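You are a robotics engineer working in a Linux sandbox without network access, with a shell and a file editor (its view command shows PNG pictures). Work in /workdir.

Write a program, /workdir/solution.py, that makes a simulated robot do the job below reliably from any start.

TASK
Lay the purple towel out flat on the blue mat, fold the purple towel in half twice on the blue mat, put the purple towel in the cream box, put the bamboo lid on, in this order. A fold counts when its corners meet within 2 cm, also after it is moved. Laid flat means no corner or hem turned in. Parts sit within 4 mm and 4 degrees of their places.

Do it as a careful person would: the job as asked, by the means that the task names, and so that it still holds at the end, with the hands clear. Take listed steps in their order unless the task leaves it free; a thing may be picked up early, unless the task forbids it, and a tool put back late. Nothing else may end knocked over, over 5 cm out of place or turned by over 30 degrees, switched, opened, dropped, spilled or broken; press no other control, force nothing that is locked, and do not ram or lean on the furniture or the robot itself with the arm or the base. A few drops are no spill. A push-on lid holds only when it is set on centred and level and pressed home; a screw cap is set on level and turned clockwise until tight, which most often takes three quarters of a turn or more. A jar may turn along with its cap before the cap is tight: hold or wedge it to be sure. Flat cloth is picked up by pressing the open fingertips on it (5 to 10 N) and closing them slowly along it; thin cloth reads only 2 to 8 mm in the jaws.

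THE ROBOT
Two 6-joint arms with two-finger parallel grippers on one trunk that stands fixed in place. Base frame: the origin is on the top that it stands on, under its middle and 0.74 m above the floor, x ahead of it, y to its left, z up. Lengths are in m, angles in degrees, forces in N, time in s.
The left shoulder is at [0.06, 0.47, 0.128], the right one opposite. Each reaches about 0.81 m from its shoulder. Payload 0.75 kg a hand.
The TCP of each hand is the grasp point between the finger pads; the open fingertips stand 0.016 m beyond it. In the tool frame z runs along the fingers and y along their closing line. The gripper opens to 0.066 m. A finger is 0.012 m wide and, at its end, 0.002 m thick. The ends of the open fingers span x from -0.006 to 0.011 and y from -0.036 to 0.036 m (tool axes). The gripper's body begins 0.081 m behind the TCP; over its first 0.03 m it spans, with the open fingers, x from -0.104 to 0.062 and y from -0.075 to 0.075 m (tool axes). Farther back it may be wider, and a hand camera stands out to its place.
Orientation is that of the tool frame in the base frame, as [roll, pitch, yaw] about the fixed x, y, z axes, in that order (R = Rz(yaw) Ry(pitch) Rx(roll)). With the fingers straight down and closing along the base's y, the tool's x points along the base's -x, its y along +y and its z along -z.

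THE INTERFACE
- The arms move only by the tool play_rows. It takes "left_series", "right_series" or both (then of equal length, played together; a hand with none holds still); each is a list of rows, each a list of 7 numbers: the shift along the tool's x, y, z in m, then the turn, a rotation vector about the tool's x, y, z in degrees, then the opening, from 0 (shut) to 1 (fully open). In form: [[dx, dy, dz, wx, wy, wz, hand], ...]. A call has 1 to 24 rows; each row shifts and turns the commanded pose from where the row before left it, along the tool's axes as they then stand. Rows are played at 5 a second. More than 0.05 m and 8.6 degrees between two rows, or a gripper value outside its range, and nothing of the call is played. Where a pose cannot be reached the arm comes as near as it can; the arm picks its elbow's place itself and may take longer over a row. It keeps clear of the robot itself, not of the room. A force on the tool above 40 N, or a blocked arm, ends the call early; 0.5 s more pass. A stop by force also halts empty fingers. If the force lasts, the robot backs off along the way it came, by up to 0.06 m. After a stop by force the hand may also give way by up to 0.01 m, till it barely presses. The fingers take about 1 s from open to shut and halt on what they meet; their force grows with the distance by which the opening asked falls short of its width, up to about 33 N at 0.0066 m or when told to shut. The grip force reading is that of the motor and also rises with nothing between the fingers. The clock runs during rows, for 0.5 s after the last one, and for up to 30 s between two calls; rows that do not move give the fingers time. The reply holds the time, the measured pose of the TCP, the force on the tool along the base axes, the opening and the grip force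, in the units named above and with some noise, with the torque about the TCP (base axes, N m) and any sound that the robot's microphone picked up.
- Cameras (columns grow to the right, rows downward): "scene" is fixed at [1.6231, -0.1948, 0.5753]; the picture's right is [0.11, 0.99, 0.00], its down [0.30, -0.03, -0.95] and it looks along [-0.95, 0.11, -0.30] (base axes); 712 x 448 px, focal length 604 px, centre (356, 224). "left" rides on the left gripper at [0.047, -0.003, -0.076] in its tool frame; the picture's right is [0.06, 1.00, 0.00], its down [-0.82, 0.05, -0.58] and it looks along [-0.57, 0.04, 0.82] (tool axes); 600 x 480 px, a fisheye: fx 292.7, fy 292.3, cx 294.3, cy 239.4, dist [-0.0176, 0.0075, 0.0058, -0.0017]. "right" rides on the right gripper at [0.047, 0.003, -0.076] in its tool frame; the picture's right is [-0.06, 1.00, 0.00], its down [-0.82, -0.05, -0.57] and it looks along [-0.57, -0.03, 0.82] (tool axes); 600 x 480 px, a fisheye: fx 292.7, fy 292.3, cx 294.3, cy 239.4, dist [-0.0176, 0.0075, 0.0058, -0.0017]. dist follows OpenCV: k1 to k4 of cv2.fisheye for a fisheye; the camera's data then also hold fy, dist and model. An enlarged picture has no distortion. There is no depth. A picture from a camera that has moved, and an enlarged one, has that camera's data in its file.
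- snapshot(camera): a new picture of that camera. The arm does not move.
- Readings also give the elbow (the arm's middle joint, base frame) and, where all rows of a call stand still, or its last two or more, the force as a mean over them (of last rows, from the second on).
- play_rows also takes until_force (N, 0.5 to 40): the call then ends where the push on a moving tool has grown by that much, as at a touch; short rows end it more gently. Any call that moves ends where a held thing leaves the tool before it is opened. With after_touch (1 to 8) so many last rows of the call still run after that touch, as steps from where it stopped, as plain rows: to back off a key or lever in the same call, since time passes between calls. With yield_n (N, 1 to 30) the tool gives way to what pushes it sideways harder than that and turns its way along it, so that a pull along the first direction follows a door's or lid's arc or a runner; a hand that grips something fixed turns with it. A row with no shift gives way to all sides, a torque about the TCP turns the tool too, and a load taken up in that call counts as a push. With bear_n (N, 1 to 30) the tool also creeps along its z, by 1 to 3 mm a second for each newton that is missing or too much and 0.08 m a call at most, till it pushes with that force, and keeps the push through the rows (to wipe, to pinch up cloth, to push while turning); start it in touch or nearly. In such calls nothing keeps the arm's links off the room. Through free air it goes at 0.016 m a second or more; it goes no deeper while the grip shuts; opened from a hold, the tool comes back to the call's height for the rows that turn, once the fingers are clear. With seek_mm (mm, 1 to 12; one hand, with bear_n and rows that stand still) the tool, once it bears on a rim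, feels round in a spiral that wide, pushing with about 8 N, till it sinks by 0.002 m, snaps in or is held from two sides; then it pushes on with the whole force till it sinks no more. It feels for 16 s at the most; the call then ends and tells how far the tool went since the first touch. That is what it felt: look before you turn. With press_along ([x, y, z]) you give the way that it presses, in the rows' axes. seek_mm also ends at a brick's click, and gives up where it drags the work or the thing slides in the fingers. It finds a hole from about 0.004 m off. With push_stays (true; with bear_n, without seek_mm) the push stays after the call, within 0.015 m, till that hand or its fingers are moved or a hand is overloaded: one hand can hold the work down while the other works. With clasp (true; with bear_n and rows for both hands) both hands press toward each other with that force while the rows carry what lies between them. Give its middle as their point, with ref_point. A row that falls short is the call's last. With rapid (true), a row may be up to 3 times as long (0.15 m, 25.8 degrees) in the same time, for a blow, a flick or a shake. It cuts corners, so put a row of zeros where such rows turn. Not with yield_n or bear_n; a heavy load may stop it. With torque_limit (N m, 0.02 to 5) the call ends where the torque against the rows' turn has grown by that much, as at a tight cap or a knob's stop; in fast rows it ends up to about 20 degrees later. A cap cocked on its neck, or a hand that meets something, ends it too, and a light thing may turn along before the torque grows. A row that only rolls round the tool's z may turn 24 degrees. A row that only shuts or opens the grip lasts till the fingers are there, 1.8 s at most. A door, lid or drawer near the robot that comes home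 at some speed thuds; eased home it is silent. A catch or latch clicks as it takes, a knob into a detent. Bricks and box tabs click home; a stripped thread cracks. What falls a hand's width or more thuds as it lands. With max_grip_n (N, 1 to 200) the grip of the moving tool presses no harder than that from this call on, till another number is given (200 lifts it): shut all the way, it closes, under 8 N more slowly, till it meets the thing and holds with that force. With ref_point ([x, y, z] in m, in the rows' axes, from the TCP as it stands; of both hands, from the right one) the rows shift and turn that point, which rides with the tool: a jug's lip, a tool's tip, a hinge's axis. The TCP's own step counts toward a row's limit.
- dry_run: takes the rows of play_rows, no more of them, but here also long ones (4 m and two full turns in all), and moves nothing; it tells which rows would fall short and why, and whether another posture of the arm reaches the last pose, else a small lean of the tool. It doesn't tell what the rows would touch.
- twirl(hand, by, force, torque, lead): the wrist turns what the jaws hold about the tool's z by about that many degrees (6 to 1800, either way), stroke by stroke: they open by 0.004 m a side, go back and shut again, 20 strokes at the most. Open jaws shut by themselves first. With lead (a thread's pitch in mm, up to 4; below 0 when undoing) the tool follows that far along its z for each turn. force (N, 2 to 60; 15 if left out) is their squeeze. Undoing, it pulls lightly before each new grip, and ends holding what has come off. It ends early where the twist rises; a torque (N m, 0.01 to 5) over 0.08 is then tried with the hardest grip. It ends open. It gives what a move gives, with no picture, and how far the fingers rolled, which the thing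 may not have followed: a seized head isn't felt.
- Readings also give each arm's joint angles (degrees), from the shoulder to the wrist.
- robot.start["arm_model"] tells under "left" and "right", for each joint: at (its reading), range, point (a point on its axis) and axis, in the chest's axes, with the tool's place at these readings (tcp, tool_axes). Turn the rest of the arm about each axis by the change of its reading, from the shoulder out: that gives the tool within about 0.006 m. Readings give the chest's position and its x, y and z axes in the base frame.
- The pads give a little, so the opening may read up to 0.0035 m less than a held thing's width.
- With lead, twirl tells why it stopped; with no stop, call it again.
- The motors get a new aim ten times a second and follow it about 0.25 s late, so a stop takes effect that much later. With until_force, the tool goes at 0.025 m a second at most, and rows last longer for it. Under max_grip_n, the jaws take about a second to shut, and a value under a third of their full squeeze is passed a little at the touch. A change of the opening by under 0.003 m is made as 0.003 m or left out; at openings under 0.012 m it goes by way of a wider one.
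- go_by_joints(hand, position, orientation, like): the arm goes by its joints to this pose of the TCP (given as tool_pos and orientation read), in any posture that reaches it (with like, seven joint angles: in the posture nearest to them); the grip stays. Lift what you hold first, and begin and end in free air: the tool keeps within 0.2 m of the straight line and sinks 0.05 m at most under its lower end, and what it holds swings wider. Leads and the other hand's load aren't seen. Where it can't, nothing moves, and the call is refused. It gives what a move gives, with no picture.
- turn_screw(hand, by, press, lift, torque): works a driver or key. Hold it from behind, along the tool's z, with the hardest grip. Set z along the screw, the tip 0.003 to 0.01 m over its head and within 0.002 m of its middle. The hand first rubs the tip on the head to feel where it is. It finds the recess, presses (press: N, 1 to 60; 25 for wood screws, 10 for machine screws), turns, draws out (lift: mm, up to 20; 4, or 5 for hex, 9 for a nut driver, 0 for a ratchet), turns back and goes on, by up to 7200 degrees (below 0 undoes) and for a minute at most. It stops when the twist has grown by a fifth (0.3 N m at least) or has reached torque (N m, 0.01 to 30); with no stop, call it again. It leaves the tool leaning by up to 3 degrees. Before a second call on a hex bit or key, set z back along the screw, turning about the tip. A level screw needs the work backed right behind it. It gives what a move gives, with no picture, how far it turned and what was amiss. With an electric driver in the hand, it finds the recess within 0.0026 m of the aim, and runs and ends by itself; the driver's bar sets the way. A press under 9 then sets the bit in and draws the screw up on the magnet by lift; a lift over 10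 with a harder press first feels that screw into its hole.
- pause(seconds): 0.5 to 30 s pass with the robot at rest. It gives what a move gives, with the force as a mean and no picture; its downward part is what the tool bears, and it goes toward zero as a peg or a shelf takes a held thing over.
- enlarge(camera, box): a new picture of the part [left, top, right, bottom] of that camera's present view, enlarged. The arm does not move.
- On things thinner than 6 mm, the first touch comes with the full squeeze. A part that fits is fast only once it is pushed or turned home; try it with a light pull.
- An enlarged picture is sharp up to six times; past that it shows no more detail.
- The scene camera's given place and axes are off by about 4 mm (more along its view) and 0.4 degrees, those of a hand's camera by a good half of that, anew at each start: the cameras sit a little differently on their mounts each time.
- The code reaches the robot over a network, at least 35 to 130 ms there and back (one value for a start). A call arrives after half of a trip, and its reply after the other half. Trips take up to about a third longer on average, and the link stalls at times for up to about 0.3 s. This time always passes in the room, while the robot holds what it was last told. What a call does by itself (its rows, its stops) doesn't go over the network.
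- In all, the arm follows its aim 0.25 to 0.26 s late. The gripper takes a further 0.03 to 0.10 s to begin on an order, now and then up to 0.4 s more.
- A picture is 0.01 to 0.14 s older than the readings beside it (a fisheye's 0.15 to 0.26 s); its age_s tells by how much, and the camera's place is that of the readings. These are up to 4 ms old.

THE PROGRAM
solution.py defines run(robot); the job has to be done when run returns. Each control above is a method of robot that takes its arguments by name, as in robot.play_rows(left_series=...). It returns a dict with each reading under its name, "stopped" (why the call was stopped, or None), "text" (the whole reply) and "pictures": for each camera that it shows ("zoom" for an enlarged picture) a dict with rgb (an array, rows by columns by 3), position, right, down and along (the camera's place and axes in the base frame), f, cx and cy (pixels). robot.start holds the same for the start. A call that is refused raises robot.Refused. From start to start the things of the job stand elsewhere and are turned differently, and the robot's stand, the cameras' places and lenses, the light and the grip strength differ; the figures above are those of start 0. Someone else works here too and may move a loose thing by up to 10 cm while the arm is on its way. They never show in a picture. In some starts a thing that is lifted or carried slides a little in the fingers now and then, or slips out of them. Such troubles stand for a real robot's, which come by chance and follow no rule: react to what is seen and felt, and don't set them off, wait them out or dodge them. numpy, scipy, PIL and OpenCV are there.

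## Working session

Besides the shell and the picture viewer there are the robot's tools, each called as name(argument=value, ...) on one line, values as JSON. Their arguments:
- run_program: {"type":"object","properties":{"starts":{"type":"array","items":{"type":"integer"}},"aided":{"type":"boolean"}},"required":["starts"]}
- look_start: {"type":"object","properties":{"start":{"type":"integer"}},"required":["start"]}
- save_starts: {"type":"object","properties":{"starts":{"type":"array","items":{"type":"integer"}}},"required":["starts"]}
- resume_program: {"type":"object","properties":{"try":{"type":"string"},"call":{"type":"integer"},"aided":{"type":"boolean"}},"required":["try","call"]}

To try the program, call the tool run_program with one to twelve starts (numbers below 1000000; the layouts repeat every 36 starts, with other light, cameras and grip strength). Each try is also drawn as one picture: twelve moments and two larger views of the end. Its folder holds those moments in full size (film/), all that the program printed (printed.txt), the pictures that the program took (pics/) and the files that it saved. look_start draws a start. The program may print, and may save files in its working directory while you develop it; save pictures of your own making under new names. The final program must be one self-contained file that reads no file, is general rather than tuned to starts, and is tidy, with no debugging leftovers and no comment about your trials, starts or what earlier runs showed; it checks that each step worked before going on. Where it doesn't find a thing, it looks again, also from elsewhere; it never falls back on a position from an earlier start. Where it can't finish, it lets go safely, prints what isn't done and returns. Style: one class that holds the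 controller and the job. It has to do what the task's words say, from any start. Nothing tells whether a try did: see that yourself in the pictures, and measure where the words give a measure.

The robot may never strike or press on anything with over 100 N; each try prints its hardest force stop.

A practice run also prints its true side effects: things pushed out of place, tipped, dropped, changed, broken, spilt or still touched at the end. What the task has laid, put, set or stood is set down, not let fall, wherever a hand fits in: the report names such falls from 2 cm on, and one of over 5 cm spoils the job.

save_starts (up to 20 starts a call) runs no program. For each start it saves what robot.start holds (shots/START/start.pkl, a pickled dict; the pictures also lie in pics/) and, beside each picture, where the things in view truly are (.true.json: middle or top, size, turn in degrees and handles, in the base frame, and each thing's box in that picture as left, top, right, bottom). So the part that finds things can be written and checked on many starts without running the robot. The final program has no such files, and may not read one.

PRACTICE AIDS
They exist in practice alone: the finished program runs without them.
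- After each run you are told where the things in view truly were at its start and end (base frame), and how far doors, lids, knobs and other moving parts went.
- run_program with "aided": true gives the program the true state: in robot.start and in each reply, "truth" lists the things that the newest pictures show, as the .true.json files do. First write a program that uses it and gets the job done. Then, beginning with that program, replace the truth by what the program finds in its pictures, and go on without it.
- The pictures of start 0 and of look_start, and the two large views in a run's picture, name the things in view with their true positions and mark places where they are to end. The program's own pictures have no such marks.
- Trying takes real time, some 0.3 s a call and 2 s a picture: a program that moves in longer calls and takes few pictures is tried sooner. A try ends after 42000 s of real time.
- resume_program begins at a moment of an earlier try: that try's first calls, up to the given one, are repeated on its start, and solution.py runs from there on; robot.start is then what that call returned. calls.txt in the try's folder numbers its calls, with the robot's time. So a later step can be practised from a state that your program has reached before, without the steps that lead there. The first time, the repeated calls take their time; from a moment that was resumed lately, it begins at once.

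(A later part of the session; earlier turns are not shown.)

```bash
cd /workdir/dev; wc -l core.py sight.py job.py devjob.py; cat mk.sh; cat core.py
```

```text
  397 core.py
  241 sight.py
  729 job.py
  101 devjob.py
 1468 total
#!/bin/bash
# mk.sh clean | dev [extra]
cd /workdir
if [ "$1" = clean ]; then cat dev/core.py dev/sight.py dev/job.py > solution.py; else cat dev/core.py dev/sight.py dev/job.py dev/devjob.py $2 > solution.py; fi
python -m py_compile solution.py && python -m pyflakes solution.py 2>/dev/null | head
from itertools import combinations
from types import SimpleNamespace

import cv2
import numpy as np
from scipy.ndimage import gaussian_filter, gaussian_filter1d, maximum_filter1d, median_filter
from scipy.optimize import least_squares
from scipy.spatial import cKDTree
from scipy.spatial.transform import Rotation

HANDS = ("left", "right")
SHOULDER = {"left": np.array([0.06, 0.47, 0.128]), "right": np.array([0.06, -0.47, 0.128])}
UPPER_ARM, FOREARM, WRIST_TO_TCP, TCP_TO_TIP = 0.3059, 0.3, 0.2, 0.016
FULL_OPENING = 0.066
FINGER_CORNER = (0.0075, 0.034)
MOST_LEAN, LONGEST_SPAN = 20, 0.588
LONGEST_ROW = np.array([0.049, 8.5])
FINGERS_DOWN = np.diag([-1.0, 1.0, -1.0])
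OFFSET_SPREAD = np.array([0.015, 0.012, 0.012, 0.05, 0.03, 0.05, 0.01, 0.01, 0.003])
PLAY_SPREAD = np.repeat([0.0012, 0.004], 3)
MARKS = 100

MAT_HALF = np.array([0.185, 0.23])
GRID_HALF, GRID_STEP = np.array([0.16, 0.2]), 0.04
TABLE_TINT = np.array([-0.075, -0.035])

TOWEL_WIDTH, TOWEL_LENGTH, LAYER = 0.297, 0.396, 0.0055
FLAT, OPEN_AREA = (0.389, 0.287), 0.082
FOLDED_ONCE, FOLDED_TWICE = (0.393, 0.143), (0.189, 0.142)
EVEN_FOLDS, MOST_GAP, EDGE_STEP = (0.1415, 0.1835), 0.0185, 0.012
EDGE_INSET, EDGE_BITE, EDGE_GRIP, HELD_HEM = 0.018, 0.012, 0.7, 0.031
FOLD_INSET, STACK_INSET = 0.05, 0.06
STACK_ROOM, STACK_HELD, STACK_LEAST = 0.065, 0.012, 0.008
SCOOP_TILTS, CARRY_TILT = (19, 20.5, 22, 24, 26.5, *[28] * 8), 21
LAYING = [(0.08, 0.25), (0.08, 0.18), (0.062, 0.148), (0.012, 0.1), (-0.03, 0.068), (-0.042, 0.054), (-0.033, 0.025)]

CASE_HALF, OPENING_HALF = np.array([0.124, 0.099]), np.array([0.12, 0.095])
BOX_GAP, LEEWAY = 0.032, 0.018
RIM_HEIGHT, PLATE, PLUG, KNOB_GRIP = 0.055, 0.005, 0.007, 0.008

PARKING = {"left": ((0.3, 0.42), 0.25, 0), "right": ((0.28, -0.36), 0.24, 20)}
CLEAR_HEIGHT, LID_CARRY = 0.11, 0.105

CELL = 0.002
PLAN = np.stack(np.meshgrid(np.arange(0.0, 0.66, CELL), np.arange(-0.8, 0.8, CELL), indexing="ij"), -1)
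WORKTOP = (np.abs(PLAN - [0.34, 0]) < [0.26, 0.64]).all(-1)


class Setback(Exception):
    """A step did not work out."""


# ---------------------------------------------------------------- geometry
# A hand's pose is [x, y, z, yaw, lean_x, lean_y]: the point between its fingertips, the heading
# of its camera (the jaws close across it), and how far the fingers are swung toward +x and +y.

def rotation(vector):
    return Rotation.from_rotvec(np.asarray(vector, float)).as_matrix()


def turn(degrees):
    return rotation([0, 0, np.radians(degrees)])


def heading(degrees):
    return np.array([np.cos(np.radians(degrees)), np.sin(np.radians(degrees))])


def bearing(vector):
    return float(np.degrees(np.arctan2(vector[1], vector[0])))


def wrap(degrees, period=360.0):
    return (degrees + period / 2) % period - period / 2


def unit(vector):
    return vector / (np.linalg.norm(vector, axis=-1, keepdims=True) + 1e-12)


def across(vector):
    return np.array([-vector[1], vector[0]])


def axes_of(pose):
    return rotation(np.radians([pose[5], -pose[4], 0])) @ turn(pose[3]) @ FINGERS_DOWN


def pose_of(hand, tip, axes):
    lean = unit(axes[:2, 2]) * np.degrees(np.arccos(np.clip(-axes[2, 2], -1, 1)))
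    upright = rotation(np.radians([lean[1], -lean[0], 0])).T @ axes
    arm = bearing(tip - SHOULDER[hand])
    return np.array([*tip, arm + wrap(bearing(-upright[:, 0]) - arm), *lean])


def skeleton(hand, tcp, axes):
    """The arm's six joints with its tool at this pose: a point of each one's axis, and the axes."""
    shoulder, wrist = SHOULDER[hand], tcp - WRIST_TO_TCP * axes[:, 2]
    span = np.clip(np.linalg.norm(wrist - shoulder), 0.05, UPPER_ARM + FOREARM - 1e-4)
    hinge = unit(np.cross([0, 0, 1], wrist - shoulder))
    lift = np.arccos((UPPER_ARM**2 + span**2 - FOREARM**2) / (2 * UPPER_ARM * span))
    elbow = shoulder + UPPER_ARM * rotation(-lift * hinge) @ unit(wrist - shoulder)
    forearm = unit(wrist - elbow)
    return (np.array([shoulder, shoulder, elbow, wrist, wrist, wrist]),
            np.array([[0, 0, 1], hinge, hinge, forearm, unit(np.cross(forearm, axes[:, 2])), axes[:, 2]]))


def error_model(hand, tcp, axes):
    """The tool's shift and turn per unit of offset in each joint and of shift in the arm's foot."""
    points, spins = skeleton(hand, tcp, axes)
    return np.hstack([np.hstack([np.cross(spins, tcp - points), spins]).T, np.eye(6, 3)])


def within_reach(hand, pose):
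    """Whether the arm gets to the pose with some room to spare in every joint."""
    axes = axes_of(pose)
    points, spins = skeleton(hand, pose[:3] - TCP_TO_TIP * axes[:, 2], axes)
    forearm = spins[3] @ axes
    span, rise = np.linalg.norm(points[3] - points[0]), (points[2, 2] - points[0, 2]) / UPPER_ARM
    bend, roll = np.degrees(np.arccos(np.clip(forearm[2], -1, 1))), bearing(forearm[:2] * [-1, 1])
    return bool(0.17 < span < LONGEST_SPAN and rise > 0.225 and 12 < bend < 119 and abs(roll) < 166)


def posture(hand, spot, height, yaw, level=False, standoff=0.0):
    """The most upright pose that reaches the point, or points at it from a standoff.

    Level: with both fingertips equally high, if it can."""
    out = unit(np.asarray(spot) - SHOULDER[hand][:2])
    yaw = bearing(out) + wrap(yaw - bearing(out))
    along = heading(yaw) * np.sign(heading(yaw) @ out + 1e-9)
    for way, most in [(along, MOST_LEAN + 1)] * level + [(out, 95)]:
        for lean in np.arange(0, most, 2.0):
            pose = np.array([*spot, height, yaw, *(way * lean)])
            pose[:3] -= standoff * axes_of(pose)[:, 2]
            if within_reach(hand, pose):
                return pose
    raise Setback(f"a place is out of the {hand} hand's reach")


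def level_yaw(hand, spot, yaw):
    """The yaw nearest to this one at which both fingertips get down on the spot without much lean."""
    out = np.asarray(spot) - SHOULDER[hand][:2]
    for trial in np.linspace(yaw, yaw + wrap(bearing(out) - yaw, 180), 16):
        if abs(posture(hand, spot, 0.01, trial, True)[4:] @ across(heading(trial))) < 1:
            break
    return trial


def swung(hand, pose, lean):
    """The pose with as much of this further lean as the arm allows."""
    poses = [pose + [0, 0, 0, 0, *(share * np.asarray(lean))] for share in np.linspace(1, 0, 11)]
    return next((pose for pose in poses if within_reach(hand, pose)), pose)


def pinning(pin, inward, opening, tilt):
    """A hand's pose and grip with its inner fingertip at the pin, and the outer one lower by the tilt."""
    middle = pin - opening / 2 * np.array([*heading(tilt)[0] * inward, heading(tilt)[1]])
    return np.array([*middle, wrap(bearing(inward) - 90), *tilt * inward, opening / FULL_OPENING])


def read_pose(reading, hand):
    axes = Rotation.from_euler("xyz", reading[hand + "_orientation"], degrees=True).as_matrix()
    return np.array(reading[hand + "_tool_pos"], float), axes


def eased(hand, tcp, axes):
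    """The tool swung outward about its fingertips as far as it takes to keep the elbow bent."""
    tip = tcp + TCP_TO_TIP * axes[:, 2]
    hinge = unit(np.cross(tip - SHOULDER[hand], [0, 0, 1]))
    for lean in np.arange(0, 20, 0.5):
        leaned = rotation(np.radians(lean) * hinge) @ axes
        if np.linalg.norm(tip - (TCP_TO_TIP + WRIST_TO_TCP) * leaned[:, 2] - SHOULDER[hand]) < LONGEST_SPAN + 0.001:
            break
    return tip - TCP_TO_TIP * leaned[:, 2], leaned


def with_sag(hand, tcp, axes):
    """The aim that lets the soft arm come to rest at this pose."""
    out = tcp[:2] - SHOULDER[hand][:2]
    return tcp + [0, 0, 0.055 * out @ out], rotation([*across(out) * -0.058, 0]) @ axes


# ---------------------------------------------------------------- pictures

def make_view(picture, cast=(0.0, 0.0)):
    """A picture with its camera, its log brightness and its red and blue tints against green."""
    u, _, vt = np.linalg.svd(np.array([picture["right"], picture["down"], picture["along"]]).T)
    logs = np.log(cv2.GaussianBlur(picture["rgb"].astype(np.float32), (0, 0), 1.0) + 4)
    return SimpleNamespace(
        rgb=picture["rgb"], at=np.array(picture["position"], float), axes=u @ vt,
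        focal=np.array([picture["f"], picture.get("fy", picture["f"])]),
        centre=np.array([picture["cx"], picture["cy"]]),
        fisheye=np.array(picture["dist"]) if picture.get("model") == "fisheye" else None,
        light=logs[..., 1], red=logs[..., 0] - logs[..., 1] - np.float32(cast[0]),
        blue=logs[..., 2] - logs[..., 1] - np.float32(cast[1]))


def lens_gain(view, angle):
    return np.polyval([*view.fisheye[::-1], 1.0], np.minimum(angle**2, 2.5))


def project(view, points):
    local = (np.asarray(points, float) - view.at) @ view.axes
    if view.fisheye is None:
        return local[..., :2] / np.maximum(local[..., 2:], 1e-6) * view.focal + view.centre
    angle = np.arctan2(np.linalg.norm(local[..., :2], axis=-1, keepdims=True), local[..., 2:])
    return unit(local[..., :2]) * angle * lens_gain(view, angle) * view.focal + view.centre


def rays(view, pixels):
    flat = (np.asarray(pixels, float) - view.centre) / view.focal
    if view.fisheye is None:
        return unit(np.concatenate([flat, np.ones_like(flat[..., :1])], -1)) @ view.axes.T
    angle = radius = np.linalg.norm(flat, axis=-1, keepdims=True)
    for _ in range(4):
        angle = radius / lens_gain(view, angle)
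    return np.concatenate([unit(flat) * np.sin(angle), np.cos(angle)], -1) @ view.axes.T


def on_level(view, pixels, height=0.0):
    """Where the pixels' rays meet a level plane (x, y)."""
    ray = rays(view, pixels)
    return view.at[:2] + ray[..., :2] * (height - view.at[2]) / np.minimum(ray[..., 2:], -1e-3)


def sample(image, pixels):
    """The image's values at an array of pixels; 0 outside it."""
    pixels = np.asarray(pixels, np.float32)
    flat = pixels.reshape(-1, 2)
    rows = np.zeros((len(flat) // 1024 + 1, 1024, 2), np.float32)
    rows.reshape(-1, 2)[:len(flat)] = flat
    values = cv2.remap(image.astype(np.float32), rows, None, cv2.INTER_LINEAR)
    return values.reshape(-1, *image.shape[2:])[:len(flat)].reshape(*pixels.shape[:-1], *image.shape[2:])


def morph(mask, operation, size):
    disc = cv2.getStructuringElement(cv2.MORPH_ELLIPSE, (size, size))
    return cv2.morphologyEx(mask.astype(np.uint8), operation, disc) > 0


def lit(view, share):
    return view.light > np.percentile(view.light[::4, ::4], 95) + np.log(share)


def mat_mask(view):
    mask = (view.blue - view.red > 0.15) & (view.red < 0.1 * view.blue) & (view.blue > 0.06) & lit(view, 0.3)
    return morph(morph(mask, cv2.MORPH_CLOSE, 3), cv2.MORPH_OPEN, 5)


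def table_mask(view):
    mask = np.hypot(view.red - TABLE_TINT[0], view.blue - TABLE_TINT[1]) < 0.05
    mask |= (view.rgb.min(-1) > 230) & ~towel_mask(view)
    return morph(mask & lit(view, 0.45), cv2.MORPH_OPEN, 3)


def towel_mask(view, dimmest=0.42):
    mask = (view.red > 0.03) & (view.red > 0.17 * view.blue) & (view.blue > 0.07) & (view.red + view.blue > 0.15)
    bright = view.light + view.blue > np.percentile(view.light[::4, ::4], 95) + np.log(dimmest)
    glaring = (view.rgb[..., ::2].min(-1) > 244) & (np.minimum(view.red, view.blue) > 0.025)
    return morph(mask & bright | glaring, cv2.MORPH_OPEN, 3)


def colour_cast(view):
    """How far this camera's rendering of the table top lies from the table's own tint."""
    x, y = np.meshgrid(np.arange(0.08, 0.52, 0.005), np.arange(-0.58, 0.58, 0.005))
    pixels = project(view, np.stack([x, y, 0 * x], -1))
    pixels = pixels[sample(lit(view, 0.55), pixels) > 0.99]
    clipped = sample(view.rgb.max(-1), pixels) > 250
    casts = (sample(np.dstack([view.red, view.blue]), pixels) - TABLE_TINT) * ~clipped[:, None]
    bins = np.arange(-0.2, 0.201, 0.005)
    counts = gaussian_filter(np.histogram2d(*casts.T, bins=(bins, bins), weights=1 - 0.9 * clipped)[0], 3)
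    choices = np.stack(np.meshgrid(bins[:-1], bins[:-1], indexing="ij"), -1) + 0.0025
    counts = (counts + 1e-6) * np.exp(-(choices**2).sum(-1) / 0.02)
    return choices[np.unravel_index(counts.argmax(), counts.shape)]


def crests(response, normal, where):
    """Sub-pixel maxima of a response along its normals: rows of x, y, normal x, normal y."""
    y, x = np.nonzero(where)
    at, normal = np.stack([x, y], -1), normal[y, x]
    before, here, after = sample(response, at - normal), response[y, x], sample(response, at + normal)
    shift = 0.5 * (before - after) / np.minimum(before - 2 * here + after, -1e-9)
    return np.hstack([at + normal * shift[:, None], normal])[(here >= before) & (here > after)]


def edges(image, where, least):
    slope = np.dstack([cv2.Sobel(image, -1, 1, 0), cv2.Sobel(image, -1, 0, 1)]) / 8
    size = np.linalg.norm(slope, axis=-1)
    return crests(size, unit(slope), where & (size > least))


def mat_marks(view):
    """Points on the mat's outline and on its printed lines."""
    mat = mat_mask(view)
    grey = view.rgb[..., 0].astype(np.float32) + view.rgb[..., 1]
    border = morph(mat, cv2.MORPH_DILATE, 9) & morph(table_mask(view), cv2.MORPH_DILATE, 9)
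    outline = edges(cv2.GaussianBlur(grey, (0, 0), 1.2), border, 8)
    smooth = cv2.GaussianBlur(np.log(grey + 8), (0, 0), 1.5)
    xx, xy, yy = (cv2.Sobel(smooth, -1, *order) / 4 for order in ((2, 0), (1, 1), (0, 2)))
    ridge, angle = np.hypot((xx - yy) / 2, xy) - (xx + yy) / 2, 0.5 * np.arctan2(-2 * xy, yy - xx)
    inside = morph(mat, cv2.MORPH_ERODE, 9) & (ridge > 0.006)
    return outline, crests(ridge, np.dstack([np.cos(angle), np.sin(angle)]), inside)


def thin(rows, most):
    return rows[::len(rows) // most + 1]


def move_view(view, pivot, error):
    """The view with its camera shifted by error[:3] and turned about the pivot by error[3:]."""
    spin = rotation(error[3:6])
    return SimpleNamespace(**{**vars(view), "at": pivot + error[:3] + spin @ (view.at - pivot), "axes": spin @ view.axes})


def fit_to_mat(view, pivot, guess, variance, mat):
    """The camera's error (shift, turn about the pivot) that puts the mat's lines in their places.

    Gives it with its covariance, or None. The guess and its covariance weigh in."""
    outline, lines = mat_marks(view)
    marks = np.vstack([thin(outline, 400), thin(lines, 1200)])
    printed = np.arange(len(marks)) >= len(thin(outline, 400))
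    to_mat = turn(mat[2]).T
    seen = move_view(view, pivot, guess)
    spot = (on_level(seen, marks[:, :2]) - mat[:2]) @ to_mat[:2, :2].T
    along = marks[:, :2] + marks[:, [3, 2]] * [-1, 1]
    run = unit((on_level(seen, along) - mat[:2]) @ to_mat[:2, :2].T - spot)
    keep = (np.abs(spot) < MAT_HALF + 0.09).all(1) & (np.abs(run).max(1) > 0.95) & (rays(seen, marks[:, :2])[:, 2] < -0.3)
    if keep.sum() < 120:
        return None
    ray, printed = rays(view, marks[keep, :2]), printed[keep]
    sheet = unit(np.cross(ray, rays(view, along[keep])))
    fixed = np.abs(run[keep]).argmin(1)
    index = np.arange(len(ray))
    scale, whiten = np.sqrt(np.diag(variance)), np.linalg.inv(np.linalg.cholesky(variance))

    def slant(spin):
        misses = (sheet @ (to_mat @ rotation(spin)).T)[index, 1 - fixed]
        return np.concatenate([misses / 0.05, (spin - guess[3:]) / scale[3:]])

    def misses(error):
        """How far each mark lies from its nearest line, in metres and in pixels."""
        spin = rotation(error[3:])
        eye = to_mat @ (pivot + error[:3] + spin @ (view.at - pivot) - [*mat[:2], 0])
        way = ray @ (to_mat @ spin).T
        down = np.minimum(way[:, 2], -1e-3)
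        place = eye[fixed] - way[index, fixed] * eye[2] / down
        line = np.clip(np.round(place / GRID_STEP) * GRID_STEP, -GRID_HALF[fixed], GRID_HALF[fixed])
        line = np.where(printed, line, np.sign(place) * MAT_HALF[fixed])
        return line - place, (line - place) * down / np.hypot(line - eye[fixed], eye[2]) * view.focal[0]

    def cost(error, width):
        miss = misses(error)[1] / width
        return np.concatenate([np.sign(miss) * np.sqrt(np.log1p(miss**2) * min(MARKS / len(miss), 0.25)), whiten @ (error - guess)])

    def on_outline(error):
        gaps = [misses(error)[0][~printed & (fixed == axis)] for axis in (0, 1)]
        return error + [*to_mat[:2, :2].T @ [np.median(gap) if len(gap) > 10 else 0 for gap in gaps], 0, 0, 0, 0]

    results = []
    upright = np.concatenate([guess[:3], least_squares(slant, guess[3:], loss="soft_l1", x_scale=0.01).x])
    for error in (guess, on_outline(upright), upright, on_outline(guess)):
        for width in (6.0, 2.0, 0.8):
            fit = least_squares(cost, error, args=(width,), x_scale=scale, max_nfev=12, ftol=1e-3)
            error = fit.x
        good = np.abs(misses(error)[1]) < 1.2
        sides = [good[~printed & (fixed == axis)] for axis in (0, 1)]
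        edge_share = min(side.mean() if len(side) > 20 else 1 for side in sides)
        plausible = np.linalg.norm(whiten @ (error - guess)) < 7
        if plausible and edge_share > 0.3 and min((good & (fixed == axis)).sum() for axis in (0, 1)) > 30:
            results.append((good.mean(), (error, np.linalg.inv(fit.jac.T @ fit.jac))))
            if good.mean() > 0.7 and edge_share > 0.6:
                break
    share, best = max(results, key=lambda result: result[0], default=(0, None))
    return best if share > 0.5 else None


def mount_shift(view, tcp, axes):
    """The camera's true place against its given one (tool axes), from the open fingers' outer corners."""
    corners = np.array([[FINGER_CORNER[0], side * FINGER_CORNER[1], TCP_TO_TIP] for side in (-1, 1)])
    expected = project(view, tcp + corners @ axes.T)
    dark = ~lit(view, 0.48) & (np.hypot(view.red, view.blue) < 0.16)
    count, labels = cv2.connectedComponents(morph(dark, cv2.MORPH_OPEN, 3).astype(np.uint8))
    found = []
    for side, pixel in zip((-1, 1), expected):
        x, y = (pixel + [side * 55, 55]).astype(int)
        rows, columns = np.nonzero(labels == max(np.bincount(labels[y - 15:y + 15, x - 15:x + 15].ravel(), minlength=2)[1:].argmax() + 1, 1))
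        points = np.stack([columns, rows], -1)
        points = points[np.linalg.norm(points - pixel, axis=1) < 50]
        if len(points) < 200:
            return None
        found.append(points[np.argsort(points @ [side * 0.6, 0.8])[:4]].mean(0))
    sight = rays(view, np.array(found)) @ axes
    eye = (view.at - tcp) @ axes
    normal = np.eye(3) - sight[:, :, None] * sight[:, None, :]
    shift = np.linalg.solve(normal.sum(0), np.einsum("nij,nj->i", normal, corners - eye))
    miss = np.abs(np.einsum("nij,nj->ni", normal, corners - eye - shift)).max()
    return shift if miss < 0.0012 and np.linalg.norm(shift) < 0.012 else None
```

```bash
cd /workdir/dev; cat sight.py
```

```text
# ---------------------------------------------------------------- the table from above

def from_above(view, image, height=0.0, stride=1):
    """The image laid on a level plane, in the cells of PLAN."""
    cells = PLAN[::stride, ::stride]
    return sample(image, project(view, np.dstack([cells, np.full(cells.shape[:2], height)])))


def in_sight(view):
    """The pixels that show neither the robot nor the lens's dark rim."""
    dark = ~lit(view, 0.48) & (np.hypot(view.red, view.blue) < 0.16) | ~lit(view, 0.2)
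    return ~morph(morph(dark, cv2.MORPH_OPEN, 7), cv2.MORPH_DILATE, 9)


def warmth(view):
    return np.clip(view.red - view.blue, -0.04, 0.4)


def match_rectangle(plan, half, weights, where, near):
    """The best place of a rectangle in a coarse plan, as (x, y, yaw) and a score; the yaw lies near the given one.

    The weights count the plan's mean in the rectangle's middle, just inside it and just outside it."""
    span = np.arange(-np.hypot(*half) - 0.02, np.hypot(*half) + 0.02, 2 * CELL)
    span = np.concatenate([-span[span > CELL][::-1], [0], span[span > CELL]])
    offsets = np.stack(np.meshgrid(span, span, indexing="ij"), -1)
    best = (-np.inf, None)
    for yaw in near + np.arange(-48, 49, 3.0):
        depth = (half - np.abs(offsets @ turn(yaw)[:2, :2])).min(-1)
        zones = depth > 0.04, (depth > 0) & (depth < 0.014), (depth < 0) & (depth > -0.014)
        kernel = sum(weight * zone / zone.sum() for weight, zone in zip(weights, zones))
        score = np.where(where[::2, ::2], cv2.filter2D(plan, -1, kernel, borderType=cv2.BORDER_CONSTANT), -np.inf)
        cell = np.unravel_index(score.argmax(), score.shape)
        if score[cell] > best[0]:
            best = (score[cell], np.array([*PLAN[::2, ::2][cell], yaw]))
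    return best[1], best[0]


def fit_rectangle(view, image, half, pose, spread, searches, least):
    """Fit a rectangle's pose to where the image falls off outward; also gives each side's share of hits."""
    along = np.linspace(-0.88, 0.88, 32)
    ones = np.ones_like(along)
    points = np.concatenate([np.stack(pair, -1) for pair in ((ones, along), (-ones, along), (along, ones), (along, -ones))]) * half
    normals = np.repeat([[1, 0], [-1, 0], [0, 1], [0, -1]], len(along), axis=0)
    visible, guess = in_sight(view), np.array(pose, float)
    for search in searches:
        offsets = np.linspace(-search, search, 41)
        axes = axes_of(pose)
        pixels = project(view, pose[:3] + (points[:, None] + normals[:, None] * offsets[:, None]) @ axes[:, :2].T)
        way = unit(pixels[:, -1:] - pixels[:, :1])
        fall = (sample(image, pixels - way) - sample(image, pixels + way)) * (sample(visible, pixels) > 0.99)
        peak = fall.argmax(1)[:, None]
        near = np.linalg.norm(pixels - np.take_along_axis(pixels, peak[..., None], 1), axis=-1) < 3
        weight = np.maximum(fall - 0.6 * fall.max(1, keepdims=True), 0) * near
        found = (fall.max(1) > least) & (peak[:, 0] % 40 > 0)
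        if found.sum() < 15:
            return pose, np.zeros(4)
        ray = rays(view, (pixels * weight[..., None]).sum(1)[found] / weight.sum(1)[found, None])

        def misses(trial):
            axes = axes_of(trial)
            sheet = unit(np.cross(trial[:3] + points[found] @ axes[:, :2].T - view.at, normals[found, ::-1] @ axes[:, :2].T))
            return (sheet * ray).sum(1) * view.focal[0]

        def cost(trial, width):
            miss = misses(trial) / width
            return np.concatenate([np.sign(miss) * np.sqrt(np.log1p(miss**2)), (trial - guess) / spread])

        for width in (4.0, 1.0):
            pose = least_squares(cost, pose, args=(width,), x_scale=spread, max_nfev=20, ftol=1e-4).x
    found[found] = np.abs(misses(pose)) < 1.5
    return pose, found.reshape(4, -1).mean(1)


def outline_of(views, height):
    """The towel's outline as evenly spaced points, with a flag on those that border on unseen ground."""
    towel, clear = np.zeros((2, *PLAN.shape[:2]), bool)
    for view in views:
        steep = np.linalg.norm(PLAN - view.at[:2], axis=-1) < 1.5 * (view.at[2] - height)
        mask = towel_mask(view)
        towel |= steep & (from_above(view, mask, height) > 0.5)
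        clear |= steep & (from_above(view, in_sight(view) & ~mask, height) > 0.5)
    towel = morph(morph(towel & ~clear, cv2.MORPH_CLOSE, 3), cv2.MORPH_OPEN, 2)
    contours = cv2.findContours(towel.astype(np.uint8), cv2.RETR_EXTERNAL, cv2.CHAIN_APPROX_NONE)[0]
    contour = max(contours, key=cv2.contourArea, default=np.zeros((1, 1, 2), int))
    if cv2.contourArea(contour) * CELL**2 < 0.0008:
        return None
    columns, rows = contour[:, 0].T
    unseen = morph(morph(~towel & ~clear, cv2.MORPH_OPEN, 5), cv2.MORPH_DILATE, 7)[rows, columns]
    points = gaussian_filter1d(PLAN[rows, columns], 1.0, axis=0, mode="wrap")
    way = np.cumsum(np.linalg.norm(points - np.roll(points, 1, axis=0), axis=1))
    even = np.stack([np.interp(np.arange(way[0], way[-1], CELL), way, values) for values in (*points.T, unseen)], -1)
    return SimpleNamespace(points=even[:, :2], unseen=even[:, 2] > 0, area=cv2.contourArea(contour) * CELL**2)


def corners_of(outline):
    """The outline's corners, each with its two sides and a flaw that is under 1 for a flat, square one."""
    points, count = outline.points, len(outline.points)
    back, ahead = unit(np.roll(points, 13, axis=0) - points), unit(np.roll(points, -13, axis=0) - points)
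    turning = back[:, 1] * ahead[:, 0] - back[:, 0] * ahead[:, 1]
    sharpness = np.where(turning * turning.sum() > 0, (back * ahead).sum(1), -1)
    corners = []
    for index in np.nonzero((sharpness > -0.65) & (sharpness == maximum_filter1d(sharpness, 21, mode="wrap")))[0]:
        arms = [(index + way * np.arange(4, 26)) % count for way in (-1, 1)]
        middles = np.array([points[arm].mean(0) for arm in arms])
        sides = np.array([np.linalg.svd(points[arm] - middle)[2][0] for arm, middle in zip(arms, middles)])
        sides *= np.sign(((middles - points[index]) * sides).sum(1))[:, None]
        normals = sides[:, ::-1] * [-1, 1]
        meet = np.linalg.lstsq(normals, (normals * middles).sum(1), rcond=None)[0]
        bend = max(np.abs((points[arm] - middle) @ normal).max() for arm, middle, normal in zip(arms, middles, normals))
        blunt = np.linalg.norm(points - meet, axis=1).min()
        flaw = max(abs(sides[0] @ sides[1]) / 0.3, bend / 0.0035, blunt / 0.007)
        if not outline.unseen[(index + np.arange(-8, 9)) % count].any():
            corners.append(SimpleNamespace(at=meet if flaw < 1.2 else points[index], sides=sides, flaw=flaw,
                                           inward=unit(back[index] + ahead[index]), sharpness=sharpness[index]))
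    return corners


def creases_of(view, height):
    """Points (x, y) on the towel where its shading changes sharply, as at an edge that lies on it."""
    light = cv2.GaussianBlur(view.light, (0, 0), 1.0)
    return on_level(view, edges(light, morph(towel_mask(view), cv2.MORPH_ERODE, 9), 0.018)[:, :2], height)


def quad_of(outline):
    """The outline's extreme points (near right, near left, far left, far right) and the sides between them."""
    angle = wrap(cv2.minAreaRect(outline.points.astype(np.float32))[2], 90)
    quad = np.array([outline.points[(outline.points @ heading(angle + way)).argmax()] for way in (225, 135, 45, -45)])
    return quad, np.linalg.norm(np.roll(quad, -1, axis=0) - quad, axis=1)


def lies_flat(towel):
    quad, sides = quad_of(towel)
    corners = [corner.at for corner in corners_of(towel) if corner.flaw < 1.2]
    return (len(corners) == 4 and cKDTree(corners).query(quad)[0].max() < 0.01 and len(towel.creases) < 60
            and (np.abs(sides - FLAT * 2) < 0.011).all() and towel.area > 0.985 * FLAT[0] * FLAT[1])


def has_size(towel, size, slack):
    return (np.abs(quad_of(towel)[1] - size * 2) < slack).all() and towel.area > 0.9 * size[0] * size[1]


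def top_edge(view, corner, inward, aside, height):
    """How far inward of a corner the top layer's edge lies, at some distance aside from it.

    That edge is the innermost sharp step from dark to bright, or else the outline."""
    depth, spread = np.arange(-0.02, 0.06, 0.0005), np.linspace(-0.008, 0.008, 17)[:, None]
    steps = []
    for slant in np.linspace(-0.3, 0.3, 7):
        spots = corner + aside + spread[..., None] * unit(aside) + (depth + slant * spread)[..., None] * inward
        pixels = project(view, np.dstack([spots, np.full(spots.shape[:2], height)]))
        light = sample(view.light, pixels).mean(0)
        steps.append(gaussian_filter1d(light, 2, order=1) - gaussian_filter1d(median_filter(np.gradient(light), 25), 2))
    step = np.max(steps, axis=0)
    outline = depth[np.argmax(sample(towel_mask(view), pixels).mean(0) > 0.5)]
    found = (step == maximum_filter1d(step, 9)) & (step > EDGE_STEP) & (depth < outline + 0.045)
    return np.max(depth[found], initial=outline)


def corner_gap(view, corner, ways, height):
    """The way from the top layer's corner to the farthest corner that shows under it, along the short and long side."""
    outline = outline_of([view], height)
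    if outline is None or np.linalg.norm(outline.points - corner, axis=1).min() > 0.02:
        raise Setback("the towel is not where it was")
    top = [top_edge(view, corner, ways[0], 0.04 * ways[1], height), top_edge(view, corner, ways[1], 0.022 * ways[0], height)]
    points = (outline.points - corner) @ ways.T - CELL
    points = points[np.linalg.norm(points, axis=1) < 0.035]
    return max((top - points[(points @ slope).argmin()] for slope in ((1, 0.4), (0.4, 1))), key=np.linalg.norm)


def shift_between(old, new, spot):
    """How far the outline around a spot lies from where it was seen before; None if it is not the same."""
    seen = new.points[~new.unseen & (np.linalg.norm(new.points - spot, axis=1) < 0.06)]
    if len(seen) < 12:
        return None
    tree, shift = cKDTree(old.points), np.zeros(2)
    for _ in range(30):
        gaps, nearest = tree.query(seen - shift)
        shift += np.average(seen - shift - old.points[nearest], axis=0, weights=1 / (gaps + 0.003))
    return shift if np.linalg.norm(shift) < 0.025 and np.median(gaps) < 0.006 else None


def corner_near(view, expected, height):
    """The towel's corner that the view shows by the expected place; that place if it shows none."""
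    outline = outline_of([view], height)
    found = [corner.at for corner in (corners_of(outline) if outline else []) if np.linalg.norm(corner.at - expected) < 0.035]
    return min(found, key=lambda at: np.linalg.norm(at - expected), default=expected)


def upper_edge(towel):
    """The left and right end of the long edge that lies on top of a towel doubled along its diagonal, or None.

    It runs from a square corner on the near side to the tip on the right."""
    found = []
    for right, left in combinations(sorted(corners_of(towel), key=lambda corner: corner.at[1]), 2):
        along, length = unit(right.at - left.at), np.linalg.norm(right.at - left.at)
        flaws = [min(end.flaw, 2) if (end.sides @ way).max() > 0.93 else 2 for end, way in ((left, along), (right, -along))]
        if 0.25 < along[0] < 0.76 and 0.32 < length < 0.425 and (towel.points.mean(0) - left.at) @ across(along) > 0:
            found.append((sum(flaws) + 10 * abs(length - FLAT[0]), (left.at, right.at)))
    return min(found, key=lambda edge: edge[0], default=(0, None))[1]


def outer_edge(towel, way):
    """The left and right end of an open towel's far (way 1) or near (-1) edge; None unless it is a long one."""
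    quad = quad_of(towel)[0]
    squares = [corner.at for corner in corners_of(towel) if corner.flaw < 1.2]
    left, right = (next((at for at in squares if np.linalg.norm(at - end) < 0.01), end) for end in quad[[2, 3] if way > 0 else [1, 0]])
    return (left, right) if 0.325 < np.linalg.norm(right - left) < 0.425 else None


def hanging_length(view, top):
    """How far the towel hangs below a point, as the scene camera sees it."""
    side, z = np.meshgrid(np.arange(-0.2, 0.2, CELL), np.arange(0, top[2], CELL))
    plane = np.dstack([top[:2] + side[..., None] * across(unit(top[:2] - view.at[:2])), z])
    mask = morph(sample(towel_mask(view, 0.28), project(view, plane)) > 0.5, cv2.MORPH_CLOSE, 5)
    count, labels, stats, _ = cv2.connectedComponentsWithStats(mask.astype(np.uint8))
    if count < 2:
        raise Setback("the towel does not hang from the hand")
    return np.clip(top[2] - z[labels == 1 + stats[1:, 4].argmax()].min() + 0.018, 0.24, 0.44)


def depth_in(pose, points):
    """How far points lie inside the outline of the box or the lid; negative outside it."""
    return (CASE_HALF - np.abs((points - pose[:2]) @ turn(pose[3])[:2, :2])).min(-1)


def left_wall(box):
    return box[:2] + CASE_HALF * [[1, 1], [-1, 1]] @ turn(box[3])[:2, :2].T


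def fit_box(view, guess, slant=0.5):
    """The rim's pose: first by the walls' colour, then by the bright rim around the opening."""
    spread = np.array([0.01, 0.01, 0.005, 3, slant, slant])
    pose, _ = fit_rectangle(view, warmth(view), CASE_HALF - 0.002, guess, spread, (0.015, 0.006), 0.02)
    return fit_rectangle(view, -view.light, OPENING_HALF, pose, spread / 2, (0.005, 0.003), 0.03)


def fit_lid(view, guess):
    spread = np.array([0.01, 0.01, 0.01, 3, 3, 3])
    return fit_rectangle(view, view.red - view.blue, CASE_HALF, guess, spread, (0.02, 0.008, 0.004), 0.02)
```

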